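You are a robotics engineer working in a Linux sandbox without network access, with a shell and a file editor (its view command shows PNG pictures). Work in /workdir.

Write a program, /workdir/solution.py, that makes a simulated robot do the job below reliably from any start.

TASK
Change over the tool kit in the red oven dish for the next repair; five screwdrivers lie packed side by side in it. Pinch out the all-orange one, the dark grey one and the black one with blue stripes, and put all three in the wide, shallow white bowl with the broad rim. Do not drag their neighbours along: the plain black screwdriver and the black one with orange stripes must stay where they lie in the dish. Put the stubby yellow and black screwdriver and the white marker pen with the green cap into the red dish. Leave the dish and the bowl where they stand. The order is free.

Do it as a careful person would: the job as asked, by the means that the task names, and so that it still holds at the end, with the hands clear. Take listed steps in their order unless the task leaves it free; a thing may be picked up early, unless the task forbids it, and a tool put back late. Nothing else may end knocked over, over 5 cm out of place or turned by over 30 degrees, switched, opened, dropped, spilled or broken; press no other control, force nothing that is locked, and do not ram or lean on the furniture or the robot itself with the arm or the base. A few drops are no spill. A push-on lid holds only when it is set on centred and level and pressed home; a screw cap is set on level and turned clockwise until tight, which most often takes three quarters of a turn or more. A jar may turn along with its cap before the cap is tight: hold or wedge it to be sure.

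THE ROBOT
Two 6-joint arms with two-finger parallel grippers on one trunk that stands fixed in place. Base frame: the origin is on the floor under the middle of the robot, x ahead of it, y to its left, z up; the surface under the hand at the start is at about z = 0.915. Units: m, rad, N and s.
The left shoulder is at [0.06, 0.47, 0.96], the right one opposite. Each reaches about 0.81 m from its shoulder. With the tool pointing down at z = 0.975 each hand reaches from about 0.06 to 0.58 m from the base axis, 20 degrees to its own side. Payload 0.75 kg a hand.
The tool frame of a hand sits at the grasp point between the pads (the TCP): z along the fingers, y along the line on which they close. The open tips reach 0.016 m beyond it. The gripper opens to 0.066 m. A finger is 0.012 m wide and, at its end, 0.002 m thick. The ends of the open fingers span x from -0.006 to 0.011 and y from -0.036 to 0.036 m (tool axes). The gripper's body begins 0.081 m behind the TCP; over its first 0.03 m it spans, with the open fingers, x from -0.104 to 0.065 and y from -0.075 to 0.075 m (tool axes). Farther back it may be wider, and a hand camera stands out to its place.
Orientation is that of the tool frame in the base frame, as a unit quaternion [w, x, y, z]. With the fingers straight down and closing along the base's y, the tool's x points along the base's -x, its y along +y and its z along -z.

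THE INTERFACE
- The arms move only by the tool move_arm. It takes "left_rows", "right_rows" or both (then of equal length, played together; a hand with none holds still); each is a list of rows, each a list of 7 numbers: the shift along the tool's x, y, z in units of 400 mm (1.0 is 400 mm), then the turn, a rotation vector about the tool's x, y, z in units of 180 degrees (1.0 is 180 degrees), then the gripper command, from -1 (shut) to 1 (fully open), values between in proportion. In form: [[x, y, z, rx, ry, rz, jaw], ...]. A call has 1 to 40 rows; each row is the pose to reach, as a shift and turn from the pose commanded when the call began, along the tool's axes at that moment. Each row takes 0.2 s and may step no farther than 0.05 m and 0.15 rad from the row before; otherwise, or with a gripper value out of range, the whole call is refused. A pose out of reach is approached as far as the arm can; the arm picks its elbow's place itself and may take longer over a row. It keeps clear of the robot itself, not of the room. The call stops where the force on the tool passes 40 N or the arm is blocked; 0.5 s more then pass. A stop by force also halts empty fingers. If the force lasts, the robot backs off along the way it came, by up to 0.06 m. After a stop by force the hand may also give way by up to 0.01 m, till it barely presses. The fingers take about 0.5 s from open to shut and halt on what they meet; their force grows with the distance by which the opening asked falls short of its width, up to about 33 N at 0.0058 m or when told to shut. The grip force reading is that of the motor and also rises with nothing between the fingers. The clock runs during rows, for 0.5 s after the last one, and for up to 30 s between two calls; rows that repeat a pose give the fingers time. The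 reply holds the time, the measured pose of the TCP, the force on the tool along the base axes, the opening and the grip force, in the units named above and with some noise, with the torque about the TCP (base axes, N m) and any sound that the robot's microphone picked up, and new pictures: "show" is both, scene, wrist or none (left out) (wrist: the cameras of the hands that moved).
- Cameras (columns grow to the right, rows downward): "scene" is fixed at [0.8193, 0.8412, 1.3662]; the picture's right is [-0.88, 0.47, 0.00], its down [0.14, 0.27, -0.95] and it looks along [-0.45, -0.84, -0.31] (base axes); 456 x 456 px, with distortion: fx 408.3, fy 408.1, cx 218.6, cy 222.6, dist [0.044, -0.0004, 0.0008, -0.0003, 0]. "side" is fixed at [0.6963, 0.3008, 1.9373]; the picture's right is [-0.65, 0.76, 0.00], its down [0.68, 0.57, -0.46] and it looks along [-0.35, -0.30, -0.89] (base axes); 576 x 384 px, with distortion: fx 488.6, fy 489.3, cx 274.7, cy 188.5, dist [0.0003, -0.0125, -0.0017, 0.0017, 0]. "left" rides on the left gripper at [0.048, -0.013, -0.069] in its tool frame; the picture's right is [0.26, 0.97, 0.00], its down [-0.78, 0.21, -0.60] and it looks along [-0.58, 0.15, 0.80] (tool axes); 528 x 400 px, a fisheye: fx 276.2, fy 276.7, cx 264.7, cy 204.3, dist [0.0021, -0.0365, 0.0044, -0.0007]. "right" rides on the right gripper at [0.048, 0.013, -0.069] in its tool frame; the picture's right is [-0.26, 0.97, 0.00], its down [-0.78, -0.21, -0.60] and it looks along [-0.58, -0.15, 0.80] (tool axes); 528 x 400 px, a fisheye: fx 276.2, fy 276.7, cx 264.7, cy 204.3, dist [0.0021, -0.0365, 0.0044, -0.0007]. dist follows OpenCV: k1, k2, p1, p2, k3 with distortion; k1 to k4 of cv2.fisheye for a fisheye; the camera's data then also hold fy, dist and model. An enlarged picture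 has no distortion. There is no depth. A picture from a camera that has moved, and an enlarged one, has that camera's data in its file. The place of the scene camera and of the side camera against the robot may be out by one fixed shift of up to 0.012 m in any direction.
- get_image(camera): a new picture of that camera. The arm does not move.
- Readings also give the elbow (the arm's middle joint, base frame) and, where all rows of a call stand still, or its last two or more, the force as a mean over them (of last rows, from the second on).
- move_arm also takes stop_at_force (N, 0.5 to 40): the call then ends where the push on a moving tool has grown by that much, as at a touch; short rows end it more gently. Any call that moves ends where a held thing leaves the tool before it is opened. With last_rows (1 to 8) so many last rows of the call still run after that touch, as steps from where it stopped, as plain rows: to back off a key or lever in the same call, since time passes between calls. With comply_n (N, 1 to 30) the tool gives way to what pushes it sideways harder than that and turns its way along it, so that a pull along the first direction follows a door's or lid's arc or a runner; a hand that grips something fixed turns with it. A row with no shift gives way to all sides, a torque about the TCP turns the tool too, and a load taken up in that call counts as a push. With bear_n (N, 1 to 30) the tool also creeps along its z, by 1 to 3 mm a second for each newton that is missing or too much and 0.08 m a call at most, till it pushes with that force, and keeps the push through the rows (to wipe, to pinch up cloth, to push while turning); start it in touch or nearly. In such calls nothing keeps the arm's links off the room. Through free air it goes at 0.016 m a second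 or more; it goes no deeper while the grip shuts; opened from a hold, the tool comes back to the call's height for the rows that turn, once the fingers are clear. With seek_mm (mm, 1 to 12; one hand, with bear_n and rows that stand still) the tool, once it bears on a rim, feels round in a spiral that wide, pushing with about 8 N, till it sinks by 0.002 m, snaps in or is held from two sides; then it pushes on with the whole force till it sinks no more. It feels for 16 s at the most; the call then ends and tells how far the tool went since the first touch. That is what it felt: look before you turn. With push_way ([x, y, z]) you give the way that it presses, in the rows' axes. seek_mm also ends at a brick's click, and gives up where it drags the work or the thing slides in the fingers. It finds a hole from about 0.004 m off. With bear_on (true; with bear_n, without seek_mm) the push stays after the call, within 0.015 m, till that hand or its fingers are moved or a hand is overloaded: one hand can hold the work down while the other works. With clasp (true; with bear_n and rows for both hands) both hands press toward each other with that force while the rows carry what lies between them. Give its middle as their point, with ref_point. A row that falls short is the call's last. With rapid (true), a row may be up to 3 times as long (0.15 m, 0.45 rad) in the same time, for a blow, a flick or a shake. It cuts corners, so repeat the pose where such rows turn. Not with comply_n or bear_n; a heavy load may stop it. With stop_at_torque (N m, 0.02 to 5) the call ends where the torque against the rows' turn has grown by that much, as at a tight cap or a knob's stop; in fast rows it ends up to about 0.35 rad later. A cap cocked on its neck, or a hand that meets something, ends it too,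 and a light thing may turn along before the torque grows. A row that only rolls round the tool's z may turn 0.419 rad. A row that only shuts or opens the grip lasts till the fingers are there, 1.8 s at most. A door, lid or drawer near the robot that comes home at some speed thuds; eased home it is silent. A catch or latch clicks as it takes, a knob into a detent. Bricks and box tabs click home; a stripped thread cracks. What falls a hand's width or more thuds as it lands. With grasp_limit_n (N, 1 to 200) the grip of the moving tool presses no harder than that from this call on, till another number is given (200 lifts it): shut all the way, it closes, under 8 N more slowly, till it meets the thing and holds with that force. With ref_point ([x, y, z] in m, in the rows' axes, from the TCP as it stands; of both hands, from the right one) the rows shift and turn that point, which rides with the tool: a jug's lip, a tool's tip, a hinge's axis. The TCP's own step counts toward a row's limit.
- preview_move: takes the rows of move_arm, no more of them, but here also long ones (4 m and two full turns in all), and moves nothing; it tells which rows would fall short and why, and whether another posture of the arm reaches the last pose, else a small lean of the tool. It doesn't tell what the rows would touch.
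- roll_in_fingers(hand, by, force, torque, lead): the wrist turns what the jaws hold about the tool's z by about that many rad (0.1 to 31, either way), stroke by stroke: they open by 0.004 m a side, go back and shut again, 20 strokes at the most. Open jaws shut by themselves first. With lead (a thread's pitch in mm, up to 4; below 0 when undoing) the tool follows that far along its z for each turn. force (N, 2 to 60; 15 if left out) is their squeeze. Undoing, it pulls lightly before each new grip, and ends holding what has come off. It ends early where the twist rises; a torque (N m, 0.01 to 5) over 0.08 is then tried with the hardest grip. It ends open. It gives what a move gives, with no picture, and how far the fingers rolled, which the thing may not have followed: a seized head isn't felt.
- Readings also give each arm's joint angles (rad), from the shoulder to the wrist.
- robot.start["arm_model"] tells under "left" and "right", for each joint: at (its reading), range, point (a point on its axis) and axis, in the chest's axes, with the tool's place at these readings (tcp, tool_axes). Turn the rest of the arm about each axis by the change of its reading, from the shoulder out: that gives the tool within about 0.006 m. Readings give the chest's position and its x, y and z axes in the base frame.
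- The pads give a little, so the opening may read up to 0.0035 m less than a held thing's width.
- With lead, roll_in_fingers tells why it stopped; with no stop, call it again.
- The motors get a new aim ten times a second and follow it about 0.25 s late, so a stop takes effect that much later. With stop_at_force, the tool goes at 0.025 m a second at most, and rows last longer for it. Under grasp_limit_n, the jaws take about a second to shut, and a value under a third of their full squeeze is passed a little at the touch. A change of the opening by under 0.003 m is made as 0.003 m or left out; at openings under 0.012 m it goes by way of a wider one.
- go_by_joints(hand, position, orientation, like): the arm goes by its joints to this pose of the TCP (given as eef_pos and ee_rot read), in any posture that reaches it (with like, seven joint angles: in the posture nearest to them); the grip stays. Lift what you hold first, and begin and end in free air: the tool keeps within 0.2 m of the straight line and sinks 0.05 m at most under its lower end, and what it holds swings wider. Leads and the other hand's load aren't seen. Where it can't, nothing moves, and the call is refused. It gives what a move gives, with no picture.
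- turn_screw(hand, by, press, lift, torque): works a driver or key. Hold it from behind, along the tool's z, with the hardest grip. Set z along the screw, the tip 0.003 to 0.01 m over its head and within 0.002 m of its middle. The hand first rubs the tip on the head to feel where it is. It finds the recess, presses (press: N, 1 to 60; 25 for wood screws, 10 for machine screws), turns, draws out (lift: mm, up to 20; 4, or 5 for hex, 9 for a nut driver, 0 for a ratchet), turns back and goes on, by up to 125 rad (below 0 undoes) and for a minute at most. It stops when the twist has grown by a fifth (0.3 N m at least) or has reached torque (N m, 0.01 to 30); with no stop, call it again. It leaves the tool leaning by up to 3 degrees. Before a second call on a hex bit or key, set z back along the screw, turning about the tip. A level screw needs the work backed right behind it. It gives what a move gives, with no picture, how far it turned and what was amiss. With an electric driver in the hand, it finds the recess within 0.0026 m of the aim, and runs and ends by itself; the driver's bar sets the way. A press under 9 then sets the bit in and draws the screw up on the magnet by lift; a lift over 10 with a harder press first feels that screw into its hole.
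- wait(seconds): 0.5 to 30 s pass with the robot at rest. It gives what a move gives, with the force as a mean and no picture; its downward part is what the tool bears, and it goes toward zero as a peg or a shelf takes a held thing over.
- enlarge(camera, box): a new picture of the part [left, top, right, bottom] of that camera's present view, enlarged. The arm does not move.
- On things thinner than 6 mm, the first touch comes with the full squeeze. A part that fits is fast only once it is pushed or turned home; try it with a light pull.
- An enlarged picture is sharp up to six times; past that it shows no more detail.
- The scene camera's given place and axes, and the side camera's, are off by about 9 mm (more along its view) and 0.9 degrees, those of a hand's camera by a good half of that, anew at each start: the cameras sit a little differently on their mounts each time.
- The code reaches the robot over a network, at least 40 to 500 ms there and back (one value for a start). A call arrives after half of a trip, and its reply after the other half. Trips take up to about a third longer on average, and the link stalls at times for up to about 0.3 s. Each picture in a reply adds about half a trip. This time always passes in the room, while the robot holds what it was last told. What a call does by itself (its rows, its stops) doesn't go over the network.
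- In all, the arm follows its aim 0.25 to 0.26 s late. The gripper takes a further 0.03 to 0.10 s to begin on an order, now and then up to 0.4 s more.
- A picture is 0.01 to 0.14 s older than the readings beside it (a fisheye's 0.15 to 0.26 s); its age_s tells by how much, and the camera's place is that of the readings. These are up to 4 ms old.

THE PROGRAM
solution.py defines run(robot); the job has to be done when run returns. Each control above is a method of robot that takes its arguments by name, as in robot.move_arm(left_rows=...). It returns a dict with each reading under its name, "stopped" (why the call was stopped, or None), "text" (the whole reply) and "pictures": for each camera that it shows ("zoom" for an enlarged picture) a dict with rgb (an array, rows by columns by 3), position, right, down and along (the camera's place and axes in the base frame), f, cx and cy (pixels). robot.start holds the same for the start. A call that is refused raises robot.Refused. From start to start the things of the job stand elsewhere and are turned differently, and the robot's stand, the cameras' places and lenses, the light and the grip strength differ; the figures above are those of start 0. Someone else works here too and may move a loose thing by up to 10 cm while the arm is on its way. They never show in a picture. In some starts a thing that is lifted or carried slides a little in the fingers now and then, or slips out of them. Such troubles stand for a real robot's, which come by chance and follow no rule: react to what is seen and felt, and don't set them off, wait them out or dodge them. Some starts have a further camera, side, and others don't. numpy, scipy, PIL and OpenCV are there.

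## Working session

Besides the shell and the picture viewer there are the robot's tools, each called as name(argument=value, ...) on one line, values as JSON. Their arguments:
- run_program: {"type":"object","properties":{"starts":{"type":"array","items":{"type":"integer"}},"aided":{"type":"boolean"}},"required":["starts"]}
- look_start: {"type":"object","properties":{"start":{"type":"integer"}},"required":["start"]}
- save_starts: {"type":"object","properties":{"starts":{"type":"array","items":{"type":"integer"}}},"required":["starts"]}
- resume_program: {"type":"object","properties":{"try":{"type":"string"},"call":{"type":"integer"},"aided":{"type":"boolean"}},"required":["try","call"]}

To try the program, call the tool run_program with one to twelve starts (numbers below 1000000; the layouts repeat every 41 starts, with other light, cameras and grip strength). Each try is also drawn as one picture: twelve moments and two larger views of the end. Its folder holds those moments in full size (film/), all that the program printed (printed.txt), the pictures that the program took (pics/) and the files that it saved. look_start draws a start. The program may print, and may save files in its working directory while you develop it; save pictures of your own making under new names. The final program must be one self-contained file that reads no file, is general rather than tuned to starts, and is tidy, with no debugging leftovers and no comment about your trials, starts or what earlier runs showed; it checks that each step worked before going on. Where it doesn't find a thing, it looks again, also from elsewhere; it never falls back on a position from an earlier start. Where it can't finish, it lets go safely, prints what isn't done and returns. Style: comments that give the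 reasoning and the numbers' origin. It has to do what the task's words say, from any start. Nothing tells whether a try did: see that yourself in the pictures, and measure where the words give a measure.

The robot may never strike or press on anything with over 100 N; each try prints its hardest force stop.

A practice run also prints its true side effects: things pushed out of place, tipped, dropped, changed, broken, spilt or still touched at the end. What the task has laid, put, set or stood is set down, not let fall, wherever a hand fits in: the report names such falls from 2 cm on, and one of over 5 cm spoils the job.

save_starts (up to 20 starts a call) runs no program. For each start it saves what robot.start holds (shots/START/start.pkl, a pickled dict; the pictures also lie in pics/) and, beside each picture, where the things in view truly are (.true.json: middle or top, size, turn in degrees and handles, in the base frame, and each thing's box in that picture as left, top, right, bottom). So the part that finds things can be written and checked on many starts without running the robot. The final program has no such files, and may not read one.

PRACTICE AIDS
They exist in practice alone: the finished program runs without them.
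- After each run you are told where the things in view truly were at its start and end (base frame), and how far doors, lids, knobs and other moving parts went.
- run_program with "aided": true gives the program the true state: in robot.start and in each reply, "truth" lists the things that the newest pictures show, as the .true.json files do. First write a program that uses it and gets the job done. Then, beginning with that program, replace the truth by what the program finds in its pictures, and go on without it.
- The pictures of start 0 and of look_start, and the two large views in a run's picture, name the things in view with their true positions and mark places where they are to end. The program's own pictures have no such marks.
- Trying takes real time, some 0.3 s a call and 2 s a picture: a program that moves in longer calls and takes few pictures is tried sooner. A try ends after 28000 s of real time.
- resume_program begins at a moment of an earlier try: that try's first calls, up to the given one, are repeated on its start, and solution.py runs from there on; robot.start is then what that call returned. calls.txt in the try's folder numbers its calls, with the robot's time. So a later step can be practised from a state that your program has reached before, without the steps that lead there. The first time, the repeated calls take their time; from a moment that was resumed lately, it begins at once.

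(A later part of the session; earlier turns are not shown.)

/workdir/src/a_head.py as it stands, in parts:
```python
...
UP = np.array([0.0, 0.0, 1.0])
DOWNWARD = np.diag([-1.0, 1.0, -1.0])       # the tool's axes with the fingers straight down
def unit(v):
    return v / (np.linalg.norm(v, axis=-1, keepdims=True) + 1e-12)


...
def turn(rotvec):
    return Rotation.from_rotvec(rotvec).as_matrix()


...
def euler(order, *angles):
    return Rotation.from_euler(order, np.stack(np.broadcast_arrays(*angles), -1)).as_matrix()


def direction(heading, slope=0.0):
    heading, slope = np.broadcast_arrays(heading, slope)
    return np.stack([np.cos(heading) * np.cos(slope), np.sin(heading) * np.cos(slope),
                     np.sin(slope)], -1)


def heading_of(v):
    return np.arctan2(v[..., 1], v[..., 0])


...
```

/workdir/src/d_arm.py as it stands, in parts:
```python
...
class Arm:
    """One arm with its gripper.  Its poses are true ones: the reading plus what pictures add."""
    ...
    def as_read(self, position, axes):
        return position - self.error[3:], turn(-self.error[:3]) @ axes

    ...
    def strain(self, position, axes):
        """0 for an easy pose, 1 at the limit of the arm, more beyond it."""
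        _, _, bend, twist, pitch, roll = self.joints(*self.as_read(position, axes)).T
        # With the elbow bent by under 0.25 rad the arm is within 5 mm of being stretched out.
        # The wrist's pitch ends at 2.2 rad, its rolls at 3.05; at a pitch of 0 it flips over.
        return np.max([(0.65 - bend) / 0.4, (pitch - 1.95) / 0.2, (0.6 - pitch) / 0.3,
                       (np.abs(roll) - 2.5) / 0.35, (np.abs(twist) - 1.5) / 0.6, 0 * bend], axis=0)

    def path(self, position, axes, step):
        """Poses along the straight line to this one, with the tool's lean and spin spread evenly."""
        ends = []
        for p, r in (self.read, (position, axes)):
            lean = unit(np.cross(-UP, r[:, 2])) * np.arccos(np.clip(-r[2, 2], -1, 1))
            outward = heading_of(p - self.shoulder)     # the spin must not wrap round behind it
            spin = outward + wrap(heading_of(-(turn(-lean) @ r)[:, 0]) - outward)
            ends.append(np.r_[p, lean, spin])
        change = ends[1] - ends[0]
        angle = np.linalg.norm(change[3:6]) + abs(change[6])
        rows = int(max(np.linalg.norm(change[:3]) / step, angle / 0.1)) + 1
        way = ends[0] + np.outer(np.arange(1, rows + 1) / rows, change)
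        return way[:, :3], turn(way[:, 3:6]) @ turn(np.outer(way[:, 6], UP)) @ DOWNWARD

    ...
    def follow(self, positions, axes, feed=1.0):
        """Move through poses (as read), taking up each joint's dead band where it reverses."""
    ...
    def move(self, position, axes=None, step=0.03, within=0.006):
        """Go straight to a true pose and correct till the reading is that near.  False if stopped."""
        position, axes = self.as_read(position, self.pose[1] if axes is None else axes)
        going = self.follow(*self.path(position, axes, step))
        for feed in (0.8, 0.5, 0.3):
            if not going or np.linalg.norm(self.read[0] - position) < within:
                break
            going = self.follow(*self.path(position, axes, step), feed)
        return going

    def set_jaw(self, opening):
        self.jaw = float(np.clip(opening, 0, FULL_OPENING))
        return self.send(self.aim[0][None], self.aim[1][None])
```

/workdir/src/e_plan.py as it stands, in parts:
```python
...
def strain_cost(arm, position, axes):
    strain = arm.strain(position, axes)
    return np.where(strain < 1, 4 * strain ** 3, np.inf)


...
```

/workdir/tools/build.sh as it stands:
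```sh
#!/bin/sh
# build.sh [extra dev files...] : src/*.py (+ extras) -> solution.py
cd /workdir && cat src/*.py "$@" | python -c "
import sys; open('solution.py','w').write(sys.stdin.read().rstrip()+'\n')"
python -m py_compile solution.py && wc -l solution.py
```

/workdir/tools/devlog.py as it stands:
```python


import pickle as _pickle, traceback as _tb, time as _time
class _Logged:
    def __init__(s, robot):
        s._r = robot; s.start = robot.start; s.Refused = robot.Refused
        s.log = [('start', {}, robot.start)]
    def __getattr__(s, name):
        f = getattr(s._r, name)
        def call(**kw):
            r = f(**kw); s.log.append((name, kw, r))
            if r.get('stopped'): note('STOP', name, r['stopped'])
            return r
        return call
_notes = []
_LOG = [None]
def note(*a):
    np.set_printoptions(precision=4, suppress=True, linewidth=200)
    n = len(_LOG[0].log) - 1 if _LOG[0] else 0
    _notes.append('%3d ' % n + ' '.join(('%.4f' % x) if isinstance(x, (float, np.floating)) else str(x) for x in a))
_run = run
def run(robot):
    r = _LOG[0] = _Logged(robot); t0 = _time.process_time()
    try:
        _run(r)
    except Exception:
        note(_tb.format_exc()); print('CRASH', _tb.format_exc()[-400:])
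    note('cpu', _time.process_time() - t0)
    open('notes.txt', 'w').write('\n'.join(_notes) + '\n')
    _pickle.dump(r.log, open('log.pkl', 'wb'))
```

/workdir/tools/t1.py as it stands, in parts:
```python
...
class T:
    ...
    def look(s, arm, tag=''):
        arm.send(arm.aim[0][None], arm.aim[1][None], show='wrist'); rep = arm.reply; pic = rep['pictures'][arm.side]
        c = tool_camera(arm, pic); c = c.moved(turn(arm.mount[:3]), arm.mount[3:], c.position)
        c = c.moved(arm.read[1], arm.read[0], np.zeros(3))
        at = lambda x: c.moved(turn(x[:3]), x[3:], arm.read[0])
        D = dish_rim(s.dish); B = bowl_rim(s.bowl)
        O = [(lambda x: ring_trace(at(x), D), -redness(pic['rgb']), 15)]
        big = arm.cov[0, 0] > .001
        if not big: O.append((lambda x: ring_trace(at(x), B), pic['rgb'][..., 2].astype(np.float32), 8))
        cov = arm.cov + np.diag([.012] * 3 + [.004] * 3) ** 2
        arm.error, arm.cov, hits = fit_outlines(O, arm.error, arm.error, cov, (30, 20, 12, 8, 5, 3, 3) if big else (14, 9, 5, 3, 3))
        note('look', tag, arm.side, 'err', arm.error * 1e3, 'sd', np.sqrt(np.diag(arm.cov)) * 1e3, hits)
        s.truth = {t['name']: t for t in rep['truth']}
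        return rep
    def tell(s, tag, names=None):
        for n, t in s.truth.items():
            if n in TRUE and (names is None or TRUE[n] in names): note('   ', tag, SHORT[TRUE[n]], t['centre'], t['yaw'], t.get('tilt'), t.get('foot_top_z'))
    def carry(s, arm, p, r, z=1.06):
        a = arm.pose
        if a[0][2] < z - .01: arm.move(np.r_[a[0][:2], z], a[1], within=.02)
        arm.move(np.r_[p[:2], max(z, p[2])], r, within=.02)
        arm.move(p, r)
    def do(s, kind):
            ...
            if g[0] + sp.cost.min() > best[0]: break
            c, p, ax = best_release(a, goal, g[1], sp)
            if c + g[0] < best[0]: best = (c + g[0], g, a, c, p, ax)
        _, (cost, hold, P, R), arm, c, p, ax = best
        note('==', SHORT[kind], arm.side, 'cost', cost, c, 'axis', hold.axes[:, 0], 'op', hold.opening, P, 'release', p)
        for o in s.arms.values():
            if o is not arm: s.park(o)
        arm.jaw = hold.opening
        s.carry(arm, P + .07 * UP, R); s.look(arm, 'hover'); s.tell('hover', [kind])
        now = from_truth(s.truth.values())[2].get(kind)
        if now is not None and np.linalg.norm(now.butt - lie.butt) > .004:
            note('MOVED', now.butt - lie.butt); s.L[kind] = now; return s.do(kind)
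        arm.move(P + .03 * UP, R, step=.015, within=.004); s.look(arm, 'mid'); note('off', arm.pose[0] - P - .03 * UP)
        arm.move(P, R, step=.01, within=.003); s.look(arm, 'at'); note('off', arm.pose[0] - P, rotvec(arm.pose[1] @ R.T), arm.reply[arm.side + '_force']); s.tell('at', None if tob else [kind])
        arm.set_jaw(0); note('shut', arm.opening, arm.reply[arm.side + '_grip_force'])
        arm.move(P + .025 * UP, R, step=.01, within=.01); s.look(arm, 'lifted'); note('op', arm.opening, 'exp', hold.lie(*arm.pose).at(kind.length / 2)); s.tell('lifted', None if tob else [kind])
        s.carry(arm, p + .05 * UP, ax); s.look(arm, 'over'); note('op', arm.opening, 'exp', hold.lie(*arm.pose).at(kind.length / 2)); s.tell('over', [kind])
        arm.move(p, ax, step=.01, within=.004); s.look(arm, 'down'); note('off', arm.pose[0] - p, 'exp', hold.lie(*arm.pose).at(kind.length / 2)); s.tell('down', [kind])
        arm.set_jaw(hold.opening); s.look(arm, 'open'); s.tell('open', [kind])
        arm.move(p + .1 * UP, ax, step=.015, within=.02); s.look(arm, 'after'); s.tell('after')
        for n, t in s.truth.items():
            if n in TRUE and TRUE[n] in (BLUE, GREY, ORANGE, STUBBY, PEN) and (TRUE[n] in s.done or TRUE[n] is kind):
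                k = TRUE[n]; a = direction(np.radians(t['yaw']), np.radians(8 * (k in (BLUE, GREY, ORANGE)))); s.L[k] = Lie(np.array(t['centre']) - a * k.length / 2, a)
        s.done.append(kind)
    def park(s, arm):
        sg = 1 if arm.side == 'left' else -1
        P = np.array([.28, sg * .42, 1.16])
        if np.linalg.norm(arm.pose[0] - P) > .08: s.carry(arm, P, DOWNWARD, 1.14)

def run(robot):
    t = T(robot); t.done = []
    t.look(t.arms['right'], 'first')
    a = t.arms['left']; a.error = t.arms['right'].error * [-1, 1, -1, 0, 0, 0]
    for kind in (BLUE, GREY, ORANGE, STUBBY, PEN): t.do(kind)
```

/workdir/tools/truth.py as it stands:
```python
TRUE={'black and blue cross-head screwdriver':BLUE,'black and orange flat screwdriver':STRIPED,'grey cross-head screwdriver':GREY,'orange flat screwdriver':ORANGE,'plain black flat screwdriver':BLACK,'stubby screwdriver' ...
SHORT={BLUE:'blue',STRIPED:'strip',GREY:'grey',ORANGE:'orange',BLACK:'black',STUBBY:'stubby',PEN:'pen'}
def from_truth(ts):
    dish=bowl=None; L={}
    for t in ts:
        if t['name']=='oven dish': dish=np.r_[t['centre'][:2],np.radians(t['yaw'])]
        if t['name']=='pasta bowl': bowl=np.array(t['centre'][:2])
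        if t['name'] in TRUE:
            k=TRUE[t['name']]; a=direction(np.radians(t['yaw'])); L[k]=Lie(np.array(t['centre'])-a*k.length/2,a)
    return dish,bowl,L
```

```bash
cd /workdir && python - <<'E'
s=open('src/d_arm.py').read()
s=s.replace("""        # With the elbow bent by under 0.25 rad the arm is within 5 mm of being stretched out.
""","""        # With the elbow bent by under 0.25 rad the arm is within 5 mm of being stretched out, and
        # below about 0.6 rad the joints' friction alone can read as 40 N and stop a move.
""")
s=s.replace("(0.65 - bend) / 0.4","(0.85 - bend) / 0.6")
s=s.replace('''    def path(self''','''    def above(self, position, axes, height):
        """The place that much higher, drawn in where the arm would have to stretch for it."""
        wrist = self.as_read(position, axes)[0] - self.hand * axes[:, 2] - self.shoulder
        reach = max(np.linalg.norm(wrist) + 0.002, 0.92 * (self.upper + self.fore))
        room = np.sqrt(max(reach ** 2 - (wrist[2] + height) ** 2, 0))
        return position + height * UP - max(np.hypot(*wrist[:2]) - room, 0) * direction(heading_of(wrist))

    def path(self''')
old=s[s.index("        going = self.follow(*self.path(position, axes, step))"):s.index("    def set_jaw")]
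s=s.replace(old,'''        stops = 0
        for feed in (1, 0.8, 0.5, 0.3):
            while not self.follow(*self.path(position, axes, step), feed):
                stops += 1
                if np.linalg.norm(self.read[0] - position) < 0.012:
                    return True
                if stops > 3:
                    return False
            if np.linalg.norm(self.read[0] - position) < within:
                break
        return True

''')
open('src/d_arm.py','w').write(s)
s=open('src/e_plan.py').read()
s=s.replace("4 * strain ** 3","10 * strain ** 2")
open('src/e_plan.py','w').write(s)
s=open('tools/t1.py').read()
old=s[s.index("    def carry("):s.index("    def do(")]
s=s.replace(old,'''    def carry(s, arm, p, r, z=1.04):
        a = arm.pose
        if a[0][2] < z - .01: arm.move(arm.above(*a, z - a[0][2]), a[1], within=.03)
        if p[2] < z - .01: arm.move(arm.above(p, r, z - p[2]), r, within=.03)
        arm.move(p, r)
''')
s=s.replace("s.carry(arm, P + .07 * UP, R)","s.carry(arm, arm.above(P, R, .09), R)")
s=s.replace("s.carry(arm, p + .05 * UP, ax)","s.carry(arm, arm.above(p, ax, .07), ax)")
s=s.replace("arm.move(p + .1 * UP, ax,","arm.move(arm.above(p, ax, .12), ax,")
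s=s.replace("a = t.arms['left']; a.error = t.arms['right'].error * [-1, 1, -1, 0, 0, 0]","""a = t.arms['left']; t.park(t.arms['right'])
    c = t.dish; p = np.array([c[0] - .1, c[1] + .17, 1.16]); a.move(p, euler('ZY', -.9, -.15) @ DOWNWARD, within=.03); t.look(a, 'leftfirst')""")
s=s.replace("s.look(arm, 'at'); note('off'","note('off'").replace("; s.tell('at', None if tob else [kind])","")
s=s.replace("s.tell('lifted', None if tob else [kind])","s.tell('lifted', [kind])")
s=s.replace("s.look(arm, 'open'); s.tell('open', [kind])","pass")
s=s.replace("s.look(arm, 'mid');","s.look(arm, 'mid'); s.tell('mid', [kind]);")
s=s.replace("s.tell('after')","s.tell('after', s.done + [kind])")
s=s.replace("        s.truth = {t['name']: t for t in rep['truth']}\n","""        s.truth = {t['name']: t for t in rep['truth']}
        d, b, _ = from_truth(rep['truth'])
        if d is not None and np.linalg.norm((d - s.dish)[:2]) > .003: note('DISHMOVED', d - s.dish); s.dish = d
        if b is not None and np.linalg.norm(b - s.bowl) > .003: note('BOWLMOVED', b - s.bowl); s.bowl = b
""")
open('tools/t1.py','w').write(s)
E
tools/build.sh tools/truth.py tools/t1.py tools/devlog.py
```

```text
730 solution.py
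```

run_program(starts=[1,2,3,4,5,7,26,32], aided=true)

```text
start 1: the program ran to its end; ended at 168 s after 110 calls; force stops 0; side effects: none; picture: runs/009_start1/film.png
truly, at the start (base frame, m): grey cross-head screwdriver middle [0.382, -0.02, 0.936], turned -90.0 degrees; pasta bowl middle [0.62, -0.03, 0.937], turned -90.0 degrees; black and blue cross-head screwdriver middle [0.45, -0.03, 0.937], turned -90.0 degrees; orange flat screwdriver middle [0.347, -0.015, 0.935], turned -90.0 degrees; stubby screwdriver middle [0.547, -0.272, 0.931], turned -163.0 degrees; oven dish middle [0.38, -0.03, 0.945], turned -90.0 degrees; marker pen middle [0.377, 0.315, 0.924], turned 47.0 degrees; plain black flat screwdriver middle [0.312, -0.02, 0.936], turned -90.0 degrees; black and orange flat screwdriver middle [0.416, -0.028, 0.935], turned -90.0 degrees; multimeter dial middle [0.579, 0.27, 0.95], turned to -60.0 degrees (shut -60.0, open 60.0); red probe middle [0.589, 0.195, 0.921], turned -180.0 degrees; multimeter middle [0.6, 0.27, 0.93], turned -90.0 degrees; centre right drawer middle [0.437, -0.191, 0.752], slid to 0.0 (shut 0.0, open 0.42)
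truly, at the end (base frame, m): grey cross-head screwdriver middle [0.578, -0.048, 0.952], turned -124.0 degrees; pasta bowl middle [0.619, -0.028, 0.937], turned -91.0 degrees; black and blue cross-head screwdriver middle [0.598, -0.072, 0.953], turned -124.0 degrees; orange flat screwdriver middle [0.633, -0.074, 0.951], turned -122.0 degrees; stubby screwdriver middle [0.357, -0.112, 0.935], turned 0.0 degrees; oven dish middle [0.381, -0.03, 0.945], turned -90.0 degrees; marker pen middle [0.416, 0.278, 0.925], turned 38.0 degrees; plain black flat screwdriver middle [0.303, -0.02, 0.934], turned -91.0 degrees; black and orange flat screwdriver middle [0.409, -0.027, 0.933], turned -90.0 degrees; red probe middle [0.589, 0.195, 0.921], turned -180.0 degrees; multimeter dial middle [0.579, 0.27, 0.95], turned to -60.0 degrees (shut -60.0, open 60.0); multimeter middle [0.6, 0.27, 0.93], turned -90.0 degrees; centre left drawer middle [0.437, 0.232, 0.752], slid to 0.0 (shut 0.0, open 0.42); red test lead middle [0.717, 0.166, 0.917]
truly, parts that move: multimeter dial turns from -60 (shut) to 60 (open) degrees: -60 at the start, -60 to -60 on the way, -60 at the end; centre right drawer slides from 0 (shut) to 420 (open) mm: 0 at the start, 0 to 0 on the way, 0 at the end; centre left drawer slides from 0 (shut) to 420 (open) mm: 0 at the start, 0 to 0 on the way, 0 at the end

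start 2: the program ran to its end; ended at 170 s after 104 calls; force stops 0; side effects: none; picture: runs/009_start2/film.png
truly, at the start (base frame, m): grey cross-head screwdriver middle [0.382, -0.07, 0.936], turned -90.0 degrees; pasta bowl middle [0.63, -0.078, 0.937], turned 173.0 degrees; black and blue cross-head screwdriver middle [0.45, -0.08, 0.937], turned -90.0 degrees; orange flat screwdriver middle [0.347, -0.065, 0.935], turned -90.0 degrees; stubby screwdriver middle [0.625, -0.257, 0.931], turned 42.0 degrees; oven dish middle [0.38, -0.08, 0.945], turned -90.0 degrees; marker pen middle [0.399, 0.136, 0.924], turned 171.0 degrees; plain black flat screwdriver middle [0.312, -0.07, 0.936], turned -90.0 degrees; black and orange flat screwdriver middle [0.416, -0.078, 0.935], turned -90.0 degrees; long cross-head screwdriver middle [0.528, 0.563, 0.928], turned -87.0 degrees; probe thermometer middle [0.575, 0.555, 0.923], turned -90.0 degrees; multimeter dial middle [0.579, 0.22, 0.95], turned to -60.0 degrees (shut -60.0, open 60.0)
truly, at the end (base frame, m): grey cross-head screwdriver middle [0.598, -0.111, 0.952], turned -166.0 degrees; pasta bowl middle [0.63, -0.078, 0.937], turned 173.0 degrees; black and blue cross-head screwdriver middle [0.585, -0.085, 0.954], turned -166.0 degrees; orange flat screwdriver middle [0.594, -0.047, 0.952], turned -171.0 degrees; stubby screwdriver middle [0.391, -0.141, 0.935], turned -74.0 degrees; oven dish middle [0.38, -0.08, 0.945], turned -90.0 degrees; marker pen middle [0.354, -0.052, 0.93], turned 76.0 degrees; plain black flat screwdriver middle [0.316, -0.068, 0.934], turned -91.0 degrees; black and orange flat screwdriver middle [0.42, -0.078, 0.933], turned -90.0 degrees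; red probe middle [0.589, 0.145, 0.921], turned -180.0 degrees; multimeter dial middle [0.579, 0.22, 0.95], turned to -60.0 degrees (shut -60.0, open 60.0); centre left drawer middle [0.437, 0.182, 0.752], slid to 0.0 (shut 0.0, open 0.42); multimeter middle [0.6, 0.22, 0.93], turned -90.0 degrees; centre right drawer middle [0.437, -0.241, 0.752], slid to 0.0 (shut 0.0, open 0.42); red test lead middle [0.717, 0.116, 0.917]
truly, parts that move: multimeter dial turns from -60 (shut) to 60 (open) degrees: -60 at the start, -60 to -60 on the way, -60 at the end; centre left drawer slides from 0 (shut) to 420 (open) mm: 0 at the start, 0 to 0 on the way, 0 at the end; centre right drawer slides from 0 (shut) to 420 (open) mm: 0 at the start, 0 to 0 on the way, 0 at the end

start 3: the program ran to its end; ended at 182 s after 104 calls; force stops 1, the hardest at 40 N; side effects: none; picture: runs/009_start3/film.png
truly, at the start (base frame, m): grey cross-head screwdriver middle [0.432, -0.07, 0.936], turned -90.0 degrees; pasta bowl middle [0.67, -0.08, 0.937], turned -90.0 degrees; black and blue cross-head screwdriver middle [0.5, -0.08, 0.937], turned -90.0 degrees; orange flat screwdriver middle [0.397, -0.065, 0.935], turned -90.0 degrees; stubby screwdriver middle [0.672, -0.263, 0.931], turned -46.0 degrees; oven dish middle [0.43, -0.08, 0.945], turned -90.0 degrees; marker pen middle [0.336, 0.26, 0.924], turned -156.0 degrees; plain black flat screwdriver middle [0.362, -0.07, 0.936], turned -90.0 degrees; black and orange flat screwdriver middle [0.466, -0.078, 0.935], turned -90.0 degrees; multimeter dial middle [0.629, 0.22, 0.95], turned to -60.0 degrees (shut -60.0, open 60.0)
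truly, at the end (base frame, m): grey cross-head screwdriver middle [0.623, -0.095, 0.952], turned -130.0 degrees; pasta bowl middle [0.67, -0.08, 0.937], turned -90.0 degrees; black and blue cross-head screwdriver middle [0.642, -0.12, 0.953], turned -129.0 degrees; orange flat screwdriver middle [0.678, -0.122, 0.951], turned -129.0 degrees; stubby screwdriver middle [0.42, -0.145, 0.937], turned -3.0 degrees; oven dish middle [0.43, -0.08, 0.945], turned -90.0 degrees; marker pen middle [0.417, -0.028, 0.93], turned -75.0 degrees; plain black flat screwdriver middle [0.354, -0.07, 0.934], turned -90.0 degrees; black and orange flat screwdriver middle [0.458, -0.078, 0.933], turned -88.0 degrees; red probe middle [0.639, 0.145, 0.921], turned -180.0 degrees; multimeter dial middle [0.629, 0.22, 0.95], turned to -60.0 degrees (shut -60.0, open 60.0); multimeter middle [0.65, 0.22, 0.93], turned -90.0 degrees; centre left drawer middle [0.487, 0.182, 0.752], slid to 0.0 (shut 0.0, open 0.42); black probe middle [0.639, 0.295, 0.921], turned 180.0 degrees; centre right drawer middle [0.487, -0.241, 0.752], slid to 0.0 (shut 0.0, open 0.42); red test lead middle [0.767, 0.116, 0.917]
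truly, parts that move: multimeter dial turns from -60 (shut) to 60 (open) degrees: -60 at the start, -60 to -60 on the way, -60 at the end; centre left drawer slides from 0 (shut) to 420 (open) mm: 0 at the start, 0 to 0 on the way, 0 at the end; centre right drawer slides from 0 (shut) to 420 (open) mm: 0 at the start, 0 to 0 on the way, 0 at the end

start 4: the program ran to its end; ended at 187 s after 110 calls; force stops 0; side effects: none; picture: runs/009_start4/film.png
truly, at the start (base frame, m): grey cross-head screwdriver middle [0.382, -0.07, 0.936], turned -90.0 degrees; pasta bowl middle [0.649, -0.069, 0.937], turned 179.0 degrees; black and blue cross-head screwdriver middle [0.45, -0.08, 0.937], turned -90.0 degrees; orange flat screwdriver middle [0.347, -0.065, 0.935], turned -90.0 degrees; stubby screwdriver middle [0.644, -0.27, 0.931], turned -101.0 degrees; oven dish middle [0.38, -0.08, 0.945], turned -90.0 degrees; marker pen middle [0.412, 0.139, 0.924], turned 11.0 degrees; plain black flat screwdriver middle [0.312, -0.07, 0.936], turned -90.0 degrees; black and orange flat screwdriver middle [0.416, -0.078, 0.935], turned -90.0 degrees; long cross-head screwdriver middle [0.528, 0.563, 0.928], turned -87.0 degrees; probe thermometer middle [0.575, 0.555, 0.923], turned -90.0 degrees; black probe middle [0.589, 0.295, 0.921], turned 180.0 degrees; multimeter dial middle [0.579, 0.22, 0.95], turned to -60.0 degrees (shut -60.0, open 60.0); multimeter middle [0.6, 0.22, 0.93], turned -90.0 degrees
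truly, at the end (base frame, m): grey cross-head screwdriver middle [0.604, -0.051, 0.952], turned -171.0 degrees; pasta bowl middle [0.649, -0.069, 0.937], turned 179.0 degrees; black and blue cross-head screwdriver middle [0.599, -0.083, 0.954], turned -170.0 degrees; orange flat screwdriver middle [0.637, -0.105, 0.954], turned -167.0 degrees; stubby screwdriver middle [0.368, -0.089, 0.935], turned -73.0 degrees; oven dish middle [0.377, -0.072, 0.945], turned -90.0 degrees; marker pen middle [0.36, 0.05, 0.93], turned -180.0 degrees; plain black flat screwdriver middle [0.299, -0.062, 0.934], turned -90.0 degrees; black and orange flat screwdriver middle [0.404, -0.07, 0.933], turned -91.0 degrees; red probe middle [0.589, 0.145, 0.921], turned -180.0 degrees; multimeter dial middle [0.579, 0.22, 0.95], turned to -60.0 degrees (shut -60.0, open 60.0); multimeter middle [0.6, 0.22, 0.93], turned -90.0 degrees; black probe middle [0.589, 0.295, 0.921], turned 180.0 degrees; red test lead middle [0.717, 0.116, 0.917]
truly, parts that move: multimeter dial turns from -60 (shut) to 60 (open) degrees: -60 at the start, -60 to -60 on the way, -60 at the end; centre left drawer slides from 0 (shut) to 420 (open) mm: 0 at the start, 0 to 0 on the way, 0 at the end; centre right drawer slides from 0 (shut) to 420 (open) mm: 0 at the start, 0 to 0 on the way, 0 at the end

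start 5: the program ran to its end; ended at 162 s after 105 calls; force stops 0; side effects: none; picture: runs/009_start5/film.png
truly, at the start (base frame, m): grey cross-head screwdriver middle [0.382, -0.02, 0.936], turned -90.0 degrees; pasta bowl middle [0.659, -0.043, 0.937], turned -177.0 degrees; black and blue cross-head screwdriver middle [0.45, -0.03, 0.937], turned -90.0 degrees; orange flat screwdriver middle [0.347, -0.015, 0.935], turned -90.0 degrees; stubby screwdriver middle [0.482, -0.251, 0.931], turned 179.0 degrees; oven dish middle [0.38, -0.03, 0.945], turned -90.0 degrees; marker pen middle [0.387, 0.29, 0.924], turned -164.0 degrees; plain black flat screwdriver middle [0.312, -0.02, 0.936], turned -90.0 degrees; black and orange flat screwdriver middle [0.416, -0.028, 0.935], turned -90.0 degrees; multimeter dial middle [0.579, 0.27, 0.95], turned to -60.0 degrees (shut -60.0, open 60.0); red probe middle [0.589, 0.195, 0.921], turned -180.0 degrees; multimeter middle [0.6, 0.27, 0.93], turned -90.0 degrees; centre right drawer middle [0.437, -0.191, 0.752], slid to 0.0 (shut 0.0, open 0.42)
truly, at the end (base frame, m): grey cross-head screwdriver middle [0.62, -0.066, 0.951], turned -174.0 degrees; pasta bowl middle [0.658, -0.043, 0.937], turned -177.0 degrees; black and blue cross-head screwdriver middle [0.606, -0.037, 0.954], turned -174.0 degrees; orange flat screwdriver middle [0.636, -0.09, 0.955], turned -170.0 degrees; stubby screwdriver middle [0.362, -0.11, 0.935], turned -89.0 degrees; oven dish middle [0.38, -0.03, 0.945], turned -90.0 degrees; marker pen middle [0.424, 0.2, 0.924], turned -156.0 degrees; plain black flat screwdriver middle [0.304, -0.02, 0.934], turned -90.0 degrees; black and orange flat screwdriver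 middle [0.408, -0.027, 0.933], turned -90.0 degrees; red probe middle [0.589, 0.195, 0.921], turned -180.0 degrees; multimeter dial middle [0.579, 0.27, 0.95], turned to -60.0 degrees (shut -60.0, open 60.0); multimeter middle [0.6, 0.27, 0.93], turned -90.0 degrees; black probe middle [0.589, 0.345, 0.921], turned 180.0 degrees; red test lead middle [0.717, 0.166, 0.917]
truly, parts that move: multimeter dial turns from -60 (shut) to 60 (open) degrees: -60 at the start, -60 to -60 on the way, -60 at the end; centre right drawer slides from 0 (shut) to 420 (open) mm: 0 at the start, 0 to 0 on the way, 0 at the end; centre left drawer slides from 0 (shut) to 420 (open) mm: 0 at the start, 0 to 0 on the way, 0 at the end

start 7: the program ran to its end; ended at 174 s after 115 calls; force stops 1, the hardest at 40 N; side effects: none; picture: runs/009_start7/film.png
truly, at the start (base frame, m): grey cross-head screwdriver middle [0.382, -0.12, 0.936], turned -90.0 degrees; pasta bowl middle [0.719, -0.167, 0.937], turned 173.0 degrees; black and blue cross-head screwdriver middle [0.45, -0.13, 0.937], turned -90.0 degrees; orange flat screwdriver middle [0.347, -0.115, 0.935], turned -90.0 degrees; stubby screwdriver middle [0.616, -0.35, 0.931], turned -130.0 degrees; oven dish middle [0.38, -0.13, 0.945], turned -90.0 degrees; marker pen middle [0.447, 0.138, 0.924], turned 94.0 degrees; plain black flat screwdriver middle [0.312, -0.12, 0.936], turned -90.0 degrees; black and orange flat screwdriver middle [0.416, -0.128, 0.935], turned -90.0 degrees; long cross-head screwdriver middle [0.528, 0.513, 0.928], turned -87.0 degrees; probe thermometer middle [0.575, 0.505, 0.923], turned -90.0 degrees
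truly, at the end (base frame, m): grey cross-head screwdriver middle [0.672, -0.173, 0.952], turned -143.0 degrees; pasta bowl middle [0.716, -0.169, 0.937], turned 171.0 degrees; black and blue cross-head screwdriver middle [0.679, -0.204, 0.954], turned -143.0 degrees; orange flat screwdriver middle [0.713, -0.22, 0.951], turned -140.0 degrees; stubby screwdriver middle [0.371, -0.19, 0.935], turned -104.0 degrees; oven dish middle [0.38, -0.13, 0.945], turned -90.0 degrees; marker pen middle [0.369, -0.061, 0.93], turned 90.0 degrees; plain black flat screwdriver middle [0.302, -0.12, 0.934], turned -91.0 degrees; black and orange flat screwdriver middle [0.408, -0.127, 0.933], turned -89.0 degrees; red probe middle [0.589, 0.095, 0.921], turned -180.0 degrees; multimeter dial middle [0.579, 0.17, 0.95], turned to -60.0 degrees (shut -60.0, open 60.0); multimeter middle [0.6, 0.17, 0.93], turned -90.0 degrees; centre left drawer middle [0.437, 0.132, 0.752], slid to 0.0 (shut 0.0, open 0.42); black probe middle [0.589, 0.245, 0.921], turned 180.0 degrees; red test lead middle [0.717, 0.066, 0.917]; centre right drawer middle [0.437, -0.291, 0.752], slid to 0.0 (shut 0.0, open 0.42)
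truly, parts that move: multimeter dial turns from -60 (shut) to 60 (open) degrees: -60 at the start, -60 to -60 on the way, -60 at the end; centre left drawer slides from 0 (shut) to 420 (open) mm: 0 at the start, 0 to 0 on the way, 0 at the end; centre right drawer slides from 0 (shut) to 420 (open) mm: 0 at the start, 0 to 0 on the way, 0 at the end

start 26: the program ran to its end; ended at 273 s after 131 calls; force stops 0; side effects: none; picture: runs/009_start26/film.png
truly, at the start (base frame, m): grey cross-head screwdriver middle [0.382, 0.08, 0.936], turned -90.0 degrees; pasta bowl middle [0.685, 0.071, 0.937], turned 4.0 degrees; black and blue cross-head screwdriver middle [0.45, 0.07, 0.937], turned -90.0 degrees; orange flat screwdriver middle [0.347, 0.085, 0.935], turned -90.0 degrees; stubby screwdriver middle [0.615, -0.138, 0.931], turned 144.0 degrees; oven dish middle [0.38, 0.07, 0.945], turned -90.0 degrees; marker pen middle [0.393, 0.405, 0.924], turned 165.0 degrees; plain black flat screwdriver middle [0.312, 0.08, 0.936], turned -90.0 degrees; black and orange flat screwdriver middle [0.416, 0.072, 0.935], turned -90.0 degrees; multimeter dial middle [0.579, 0.37, 0.95], turned to -60.0 degrees (shut -60.0, open 60.0); red probe middle [0.589, 0.295, 0.921], turned -180.0 degrees; beach towel middle [0.393, -0.698, 0.878], its own corners [[0.208, -0.113, 0.871], [0.209, -1.04, 0.552], [0.548, -1.206, 0.836], [0.865, -0.353, 0.918]], 70% lying open; multimeter middle [0.6, 0.37, 0.93], turned -90.0 degrees; black probe middle [0.589, 0.445, 0.921], turned 180.0 degrees
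truly, at the end (base frame, m): grey cross-head screwdriver middle [0.682, 0.118, 0.952], turned 124.0 degrees; pasta bowl middle [0.685, 0.071, 0.937], turned 4.0 degrees; black and blue cross-head screwdriver middle [0.452, 0.067, 0.935], turned -96.0 degrees; orange flat screwdriver middle [0.663, 0.087, 0.947], turned 111.0 degrees; stubby screwdriver middle [0.357, 0.043, 0.935], turned -76.0 degrees; oven dish middle [0.38, 0.07, 0.945], turned -90.0 degrees; marker pen middle [0.369, 0.116, 0.93], turned 120.0 degrees; black and orange flat screwdriver middle [0.415, 0.074, 0.933], turned -87.0 degrees; plain black flat screwdriver middle [0.305, 0.08, 0.934], turned -90.0 degrees; red probe middle [0.589, 0.295, 0.921], turned -180.0 degrees; multimeter dial middle [0.579, 0.37, 0.95], turned to -60.0 degrees (shut -60.0, open 60.0); multimeter middle [0.6, 0.37, 0.93], turned -90.0 degrees; red test lead middle [0.717, 0.266, 0.917]; beach towel middle [0.393, -0.698, 0.878], its own corners [[0.208, -0.113, 0.871], [0.209, -1.04, 0.552], [0.548, -1.206, 0.836], [0.865, -0.353, 0.918]], 70% lying open; black probe middle [0.589, 0.445, 0.921], turned 180.0 degrees
truly, parts that move: multimeter dial turns from -60 (shut) to 60 (open) degrees: -60 at the start, -60 to -60 on the way, -60 at the end

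start 32: the program ran to its end; ended at 187 s after 101 calls; force stops 0; side effects: none; picture: runs/009_start32/film.png
truly, at the start (base frame, m): grey cross-head screwdriver middle [0.382, -0.12, 0.936], turned -90.0 degrees; pasta bowl middle [0.73, -0.143, 0.937], turned -84.0 degrees; black and blue cross-head screwdriver middle [0.45, -0.13, 0.937], turned -90.0 degrees; orange flat screwdriver middle [0.347, -0.115, 0.935], turned -90.0 degrees; stubby screwdriver middle [0.701, -0.315, 0.931], turned -28.0 degrees; oven dish middle [0.38, -0.13, 0.945], turned -90.0 degrees; marker pen middle [0.404, 0.236, 0.924], turned -63.0 degrees; plain black flat screwdriver middle [0.312, -0.12, 0.936], turned -90.0 degrees; black and orange flat screwdriver middle [0.416, -0.128, 0.935], turned -90.0 degrees; multimeter dial middle [0.579, 0.17, 0.95], turned to -60.0 degrees (shut -60.0, open 60.0); red probe middle [0.589, 0.095, 0.921], turned -180.0 degrees; multimeter middle [0.6, 0.17, 0.93], turned -90.0 degrees; black probe middle [0.589, 0.245, 0.921], turned 180.0 degrees
truly, at the end (base frame, m): grey cross-head screwdriver middle [0.695, -0.167, 0.951], turned -121.0 degrees; pasta bowl middle [0.73, -0.143, 0.937], turned -84.0 degrees; black and blue cross-head screwdriver middle [0.713, -0.195, 0.954], turned -125.0 degrees; orange flat screwdriver middle [0.673, -0.151, 0.954], turned -122.0 degrees; stubby screwdriver middle [0.371, -0.159, 0.935], turned -72.0 degrees; oven dish middle [0.38, -0.13, 0.945], turned -90.0 degrees; marker pen middle [0.362, -0.075, 0.93], turned -60.0 degrees; plain black flat screwdriver middle [0.302, -0.12, 0.934], turned -91.0 degrees; black and orange flat screwdriver middle [0.418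, -0.127, 0.933], turned -84.0 degrees; red probe middle [0.589, 0.095, 0.921], turned -180.0 degrees; multimeter dial middle [0.579, 0.17, 0.95], turned to -60.0 degrees (shut -60.0, open 60.0); multimeter middle [0.6, 0.17, 0.93], turned -90.0 degrees; centre left drawer middle [0.437, 0.132, 0.752], slid to 0.0 (shut 0.0, open 0.42); black probe middle [0.589, 0.245, 0.921], turned 180.0 degrees; red test lead middle [0.717, 0.066, 0.917]; centre right drawer middle [0.437, -0.291, 0.752], slid to 0.0 (shut 0.0, open 0.42)
truly, parts that move: multimeter dial turns from -60 (shut) to 60 (open) degrees: -60 at the start, -60 to -60 on the way, -60 at the end; centre left drawer slides from 0 (shut) to 420 (open) mm: 0 at the start, 0 to 0 on the way, 0 at the end; centre right drawer slides from 0 (shut) to 420 (open) mm: 0 at the start, 0 to 0 on the way, 0 at the end
```

```bash
cd /workdir; grep -E "MOVED|STOP|Trace|Error" runs/009*/notes.txt runs/01*/notes.txt | cut -c1-110
```

```text
runs/009_start1/notes.txt: 31 MOVED [-0.0095 -0.     -0.002 ]
runs/009_start1/notes.txt: 51 MOVED [-0.0068 -0.     -0.002 ]
runs/009_start2/notes.txt: 26 MOVED [ 0.007  0.    -0.002]
runs/009_start2/notes.txt: 45 MOVED [ 0.008  0.    -0.002]
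runs/009_start26/notes.txt: 31 MOVED [-0.007  0.    -0.002]
runs/009_start26/notes.txt: 57 MOVED [-0.007  0.    -0.002]
runs/009_start3/notes.txt: 25 MOVED [-0.008  0.    -0.002]
runs/009_start3/notes.txt: 44 MOVED [-0.007  0.    -0.002]
runs/009_start3/notes.txt: 81 STOP move_arm stopped in row 1 (right hand): the force on the tool passed its li
runs/009_start32/notes.txt: 25 MOVED [-0.0085 -0.     -0.002 ]
runs/009_start32/notes.txt: 43 MOVED [-0.009  0.    -0.002]
runs/009_start4/notes.txt: 28 MOVED [-0.01   0.    -0.002]
runs/009_start4/notes.txt: 49 MOVED [-0.009  0.    -0.002]
runs/009_start4/notes.txt:110 DISHMOVED [-0.003  0.008  0.   ]
runs/009_start5/notes.txt: 28 MOVED [-0.007  0.    -0.002]
runs/009_start5/notes.txt: 48 MOVED [-0.007  0.    -0.002]
runs/009_start7/notes.txt: 19 STOP move_arm stopped in row 1 (right hand): the force on the tool passed its li
runs/009_start7/notes.txt: 32 BOWLMOVED [-0.003 -0.002]
runs/009_start7/notes.txt: 35 MOVED [-0.007  0.    -0.002]
runs/009_start7/notes.txt: 54 MOVED [-0.008  0.    -0.002]grep: runs/01*/notes.txt: No such file or directory
```

```bash
cd /workdir && for s in 1 5; do echo START $s; sed -n '/== pen/,$p' runs/009_start$s/notes.txt | grep -v "after" | cut -c1-170; done; echo START 26; sed -n '/== blue/,/== grey/p' runs/009_start26/notes.txt | cut -c1-170; echo START 4;  sed -n '/== pen/,$p' runs/009_start4/notes.txt | cut -c1-170; grep -h "first" runs/009*/notes.txt | cut -c1-100
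```

```text
START 1
 88 == pen left cost 0.0228 0.0084 axis [-0.9962  0.      0.0872] op 0.0370 [0.3792 0.3173 0.9357] release [0.3677 0.0193 0.9417]
 94 look hover left err [ 63.1065 -79.4817  -2.4713   3.3063  -2.7183  -0.7884] sd [13.1641 16.8725 12.9477  4.4134  4.1075  5.1114] [0, 0]
 94     hover pen [0.377, 0.315, 0.924] 47.0000 0 [0.915, 0.933]
 96 look mid left err [ 63.1065 -79.4817  -2.4713   3.3063  -2.7183  -0.7884] sd [17.8128 20.7046 17.6534  5.9563  5.7334  6.4905] [0, 0]
 96     mid pen [0.416, 0.278, 0.925] 38.0000 54 [0.911, 0.939]
 96 off [0.0007 0.0021 0.0006]
 97 off [-0.0008 -0.0029  0.0003] [-0.0065  0.0012  0.0091] [3.2, -0.2, 7.3]
 98 shut 0.0000 25.7000
100 look lifted left err [ 63.1065 -79.4817  -2.4713   3.3063  -2.7183  -0.7884] sd [21.4778 23.9307 21.3458  7.1748  6.9908  7.6241] [0, 0]
100 op 0.0000 exp [0.3764 0.3178 0.9487]
100     lifted pen [0.416, 0.278, 0.925] 38.0000 54 [0.911, 0.939]
105 look over left err [ 64.9264 -67.4859 -36.6542   2.5078  -2.0689  -2.6741] sd [5.1845 2.6362 2.3777 0.4544 0.3147 0.4131] [78, 45]
105 op 0.0000 exp [0.351  0.0449 0.9975]
105     over pen [0.416, 0.278, 0.925] 38.0000 54 [0.911, 0.939]
107 look down left err [ 55.8124 -65.1705 -38.2459   1.9637  -2.6991  -3.3939] sd [ 7.8829  3.2271 11.3782  2.4143  3.8205  1.083 ] [18, 21]
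107 off [-0.001   0.0008 -0.0028] exp [0.3658 0.0232 0.9272]
107     down pen [0.416, 0.278, 0.925] 38.0000 54 [0.911, 0.939]
110 cpu 6.1694
START 5
 84 == pen left cost 0.0914 0.0000 axis [ 0.9848 -0.     -0.1736] op 0.0370 [0.3881 0.2903 0.9363] release [0.3675 0.0164 0.9423]
 89 look hover left err [44.2109 -5.9376 51.5512  4.0278  8.8642 -0.2091] sd [13.2557 16.5615 13.1495  4.4761  4.0826  5.0993] [0, 0]
 89     hover pen [0.387, 0.29, 0.924] -164.0000 0 [0.915, 0.933]
 91 look mid left err [44.2109 -5.9376 51.5512  4.0278  8.8642 -0.2091] sd [17.8806 20.452  17.802   6.003   5.7156  6.481 ] [0, 0]
 91     mid pen [0.424, 0.2, 0.924] -156.0000 144 [0.91, 0.938]
 91 off [0.0014 0.0008 0.001 ]
 92 off [-0.0003  0.0002  0.0003] [-0.0019  0.0028  0.0039] [2.0, -0.7, 7.2]
 93 shut 0.0000 26.1000
 95 look lifted left err [44.2109 -5.9376 51.5512  4.0278  8.8642 -0.2091] sd [21.534  23.7125 21.4688  7.2136  6.9762  7.616 ] [0, 0]
 95 op 0.0000 exp [0.3867 0.2904 0.9487]
 95     lifted pen [0.424, 0.2, 0.924] -156.0000 144 [0.91, 0.938]
100 look over left err [52.6833 17.4973 27.9385  4.7838  7.3095  1.0421] sd [3.5787 2.7392 7.6974 0.4697 0.7573 0.294 ] [42, 21]
100 op 0.0000 exp [0.3541 0.0366 1.    ]
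100     over pen [0.424, 0.2, 0.924] -156.0000 144 [0.91, 0.938]
102 look down left err [46.1235 27.0078 33.4823  5.9229  8.0915  1.4469] sd [ 4.4364  2.6076 11.3489  1.964   3.4841  0.4945] [13, 28]
102 off [0.0022 0.0012 0.0002] exp [0.3697 0.0187 0.9302]
102     down pen [0.424, 0.2, 0.924] -156.0000 144 [0.91, 0.938]
105 cpu 5.7168
START 26
  3 == blue left cost 8.7743 15.2344 axis [ 0.9397 -0.     -0.342 ] op 0.0116 [0.4465 0.0554 0.943 ] release [0.6426 0.119  0.9691]
  6 look hover left err [ -2.9517 -13.1577  21.8308   0.2436  -3.1664   1.6052] sd [7.767  2.0961 5.4296 0.5289 1.7229 0.946 ] [31, 55]
  6     hover blue [0.45, 0.07, 0.937] -90.0000 0 [0.921, 0.953]
  8 look mid left err [-14.0714 -14.5959  17.3477  -1.0627  -2.4814   2.299 ] sd [4.3483 1.7341 8.0553 0.8736 2.4874 0.7735] [26, 62]
  8     mid blue [0.45, 0.07, 0.937] -90.0000 0 [0.921, 0.953]
  8 off [0.0002 0.0001 0.0026]
 12 off [0.0032 0.0012 0.0105] [-0.0088 -0.0137  0.0017] [5.9, -8.4, 31.3]
 13 shut 0.0000 20.4000
 18 look lifted left err [-14.1487 -14.2725  12.9929  -1.0365  -0.8398   2.0749] sd [4.1537 3.6617 8.7275 1.8176 2.8756 1.1495] [14, 61]
 18 op 0.0000 exp [0.4474 0.0695 0.9549]
 18     lifted blue [0.447, 0.068, 0.935] -99.0000 30 [0.914, 0.956]
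 23 look over left err [-14.3674  -0.041   18.1638   0.6861  -0.9271  -0.6444] sd [5.0478 2.7234 3.8805 0.4254 0.6309 0.517 ] [13, 56]
 23 op 0.0000 exp [0.6315 0.1183 1.0301]
 23     over blue [0.447, 0.068, 0.935] -99.0000 30 [0.914, 0.956]
 25 look down left err [-10.3706   0.3937  17.7679   0.4529  -2.0132  -0.2825] sd [4.666  2.1668 6.6164 0.4079 0.3995 0.229 ] [2, 49]
 25 off [-0.0024 -0.0028 -0.0007] exp [0.6461 0.1024 0.9625]
 25     down blue [0.447, 0.068, 0.935] -99.0000 30 [0.914, 0.956]
 28 look after left err [-7.7817  4.0406 18.0616  1.01   -0.8537  0.1677] sd [ 6.0049  3.6502 12.5847  1.0522  1.3588  0.6232] [7, 70]
 28     after blue [0.447, 0.068, 0.935] -99.0000 30 [0.914, 0.956]
 28 == grey left cost 7.8576 9.7031 axis [ 0.9063 -0.     -0.4226] op 0.0116 [0.3798 0.0555 0.9428] release [0.6434 0.1133 0.9654]
START 4
 86 == pen left cost 0.7147 6.2747 axis [ 0.9063 -0.     -0.4226] op 0.0370 [0.4145 0.1395 0.9372] release [0.3549 0.0277 0.9447]
 93 look hover left err [ 12.949    1.362  -45.5156  -0.3663   0.6525   3.7799] sd [ 8.4756  9.8625 11.3389  3.7957  2.9652  2.9082] [23, 0]
 93     hover pen [0.412, 0.139, 0.924] 11.0000 0 [0.915, 0.933]
 95 look mid left err [ 14.2913   0.8188 -36.9475   1.7035  -3.6375   2.4816] sd [13.6863  6.0002 15.1421  4.9596  3.9296  1.6282] [15, 0]
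 95     mid pen [0.412, 0.139, 0.924] 11.0000 0 [0.915, 0.933]
 95 off [ 0.0022 -0.0023 -0.0008]
 96 off [ 0.0001 -0.0005 -0.002 ] [0.0006 0.0018 0.0062] [14.5, -10.5, 4.3]
 97 shut 0.0152 33.1000
 99 look lifted left err [ 14.7906   6.4529 -39.6494   0.5382  -1.5379   3.42  ] sd [17.7512  6.3726 18.4588  5.9749  4.0051  1.6137] [11, 0]
 99 op 0.0152 exp [0.4095 0.14   0.9493]
 99     lifted pen [0.41, 0.143, 0.951] 10.0000 9 [0.941, 0.962]
104 look over left err [  9.1198   7.6137 -41.7293  -0.264   -3.7865   2.0018] sd [16.2018 11.5854 14.6609  6.5467  2.5173  2.4566] [4, 10]
104 op 0.0155 exp [0.3505 0.0369 0.9969]
104     over pen [0.353, 0.046, 0.998] -180.0000 15 [0.984, 1.012]
107 look down left err [  8.3094  10.6927 -42.3503   0.3634  -3.4663   0.7437] sd [20.085  14.8826 18.8559  7.4999  4.6663  3.3013] [0, 2]
107 off [ 0.0031  0.0012 -0.0026] exp [0.3607 0.0313 0.9291]
107     down pen [0.363, 0.04, 0.932] -180.0000 15 [0.919, 0.945]
110 look after left err [  6.1567   2.4464 -44.2532   1.2248  -2.8835   2.3493] sd [21.2397  9.3609  3.9779  5.2039  2.0537  4.0597] [34, 11]
110 DISHMOVED [-0.003  0.008  0.   ]
110     after grey [0.604, -0.051, 0.952] -171.0000 19 [0.918, 0.987]
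110     after blue [0.599, -0.083, 0.954] -170.0000 32 [0.914, 0.993]
110     after orange [0.637, -0.105, 0.954] -167.0000 11 [0.93, 0.977]
110     after stubby [0.368, -0.089, 0.935] -73.0000 30 [0.914, 0.956]
110     after pen [0.36, 0.05, 0.93] -180.0000 0 [0.921, 0.939]
110 cpu 6.8876
  1 look first right err [-54.9955 -62.3235 -20.9868   4.559    5.7048  -0.3481] sd [11.0477  7.9799
  4 look leftfirst left err [ 63.1065 -79.4817  -2.4713   3.3063  -2.7183  -0.7884] sd [ 5.4124 11.8
  1 look first right err [-22.1813 -38.6437   1.2501  -0.1516   2.9146  -1.2469] sd [10.6769  5.1643
  4 look leftfirst left err [ 39.3967 -80.2813 -29.6868  -0.8853  -7.1649  -2.838 ] sd [ 5.1316 10.3
  1 look first right err [0. 0. 0. 0. 0. 0.] sd [51.4198 51.4198 51.4198 10.7703 10.7703 10.7703] [0
  3 look leftfirst left err [  7.2133 -22.3432  29.0815  -1.4211  -1.0656  -1.1798] sd [ 5.3961 10.2
  1 look first right err [-18.6832 -25.1772  31.6647   1.3847  -2.4698  -0.2388] sd [10.6221  4.9701
  4 look leftfirst left err [  0.1059 -13.4491   8.7198  -3.6051  -2.5808  -0.2996] sd [ 5.9392 12.8
  1 look first right err [ 50.7512 -15.3867 -58.2517  -6.5117  11.3958   1.2908] sd [10.8489  7.1234
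  4 look leftfirst left err [ 50.9011 -48.8509  20.6698   0.6872   2.5151  -2.2093] sd [ 4.9792 10.5
  1 look first right err [ 13.2135 -56.1054  25.7963  -3.9874   5.9885   0.3634] sd [9.6359 4.5729 4
  4 look leftfirst left err [ 16.6683 -13.4713 -50.879   -1.6414   2.0039  -0.8306] sd [ 4.9925 10.0
  1 look first right err [-62.3377 -27.1608  32.6767   4.1043  -2.9743   1.2538] sd [12.0607  8.0475
  4 look leftfirst left err [44.2109 -5.9376 51.5512  4.0278  8.8642 -0.2091] sd [ 5.6316 11.4141  5
  1 look first right err [-65.8503 -12.698  -47.7741   3.7002  -1.3172  -0.2646] sd [11.5428  8.755 
  4 look leftfirst left err [ -5.7778 -17.363  -48.4454  -4.0772  -2.6571   0.3135] sd [ 5.2928 10.3
```

```bash
cd /workdir && cat > tools/t2.py <<'E'


def run(robot):
    a = Arm(robot, 'left'); sc = robot.start['pictures']['scene']
    P = np.array([0.47, 0.36, 1.14])
    for op, spin in ((0.066, 0), (0.012, 0), (0.066, 90), (0.012, 90), (0.012, -90), (0.012, 140), (0.012, 45)):
        v = unit(sc['position'] - (P + [0, 0, .08])); h = heading_of(v) - np.pi / 2
        # tool y along the view for spin 0
        R = turn(direction(h) * np.arcsin(v[2])) @ euler('ZY', h + np.radians(spin), 0) @ DOWNWARD
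        a.jaw = op; a.move(P, R); a.set_jaw(op)
        c = a.read[0] - .08 * a.read[1][:, 2]; q = (c - sc['position']) @ np.stack([sc['right'], sc['down'], sc['along']], 1)
        u = q[:2] / q[2] * sc['f'] + [sc['cx'], sc['cy']]; w = .14 / q[2] * sc['f']
        robot.enlarge(camera='scene', box=[int(max(u[0] - w, 0)), int(max(u[1] - w, 0)), int(min(u[0] + w, 455)), int(min(u[1] + w, 455))])
E
tools/build.sh tools/truth.py tools/t2.py tools/devlog.py
```

```text
648 solution.py
```

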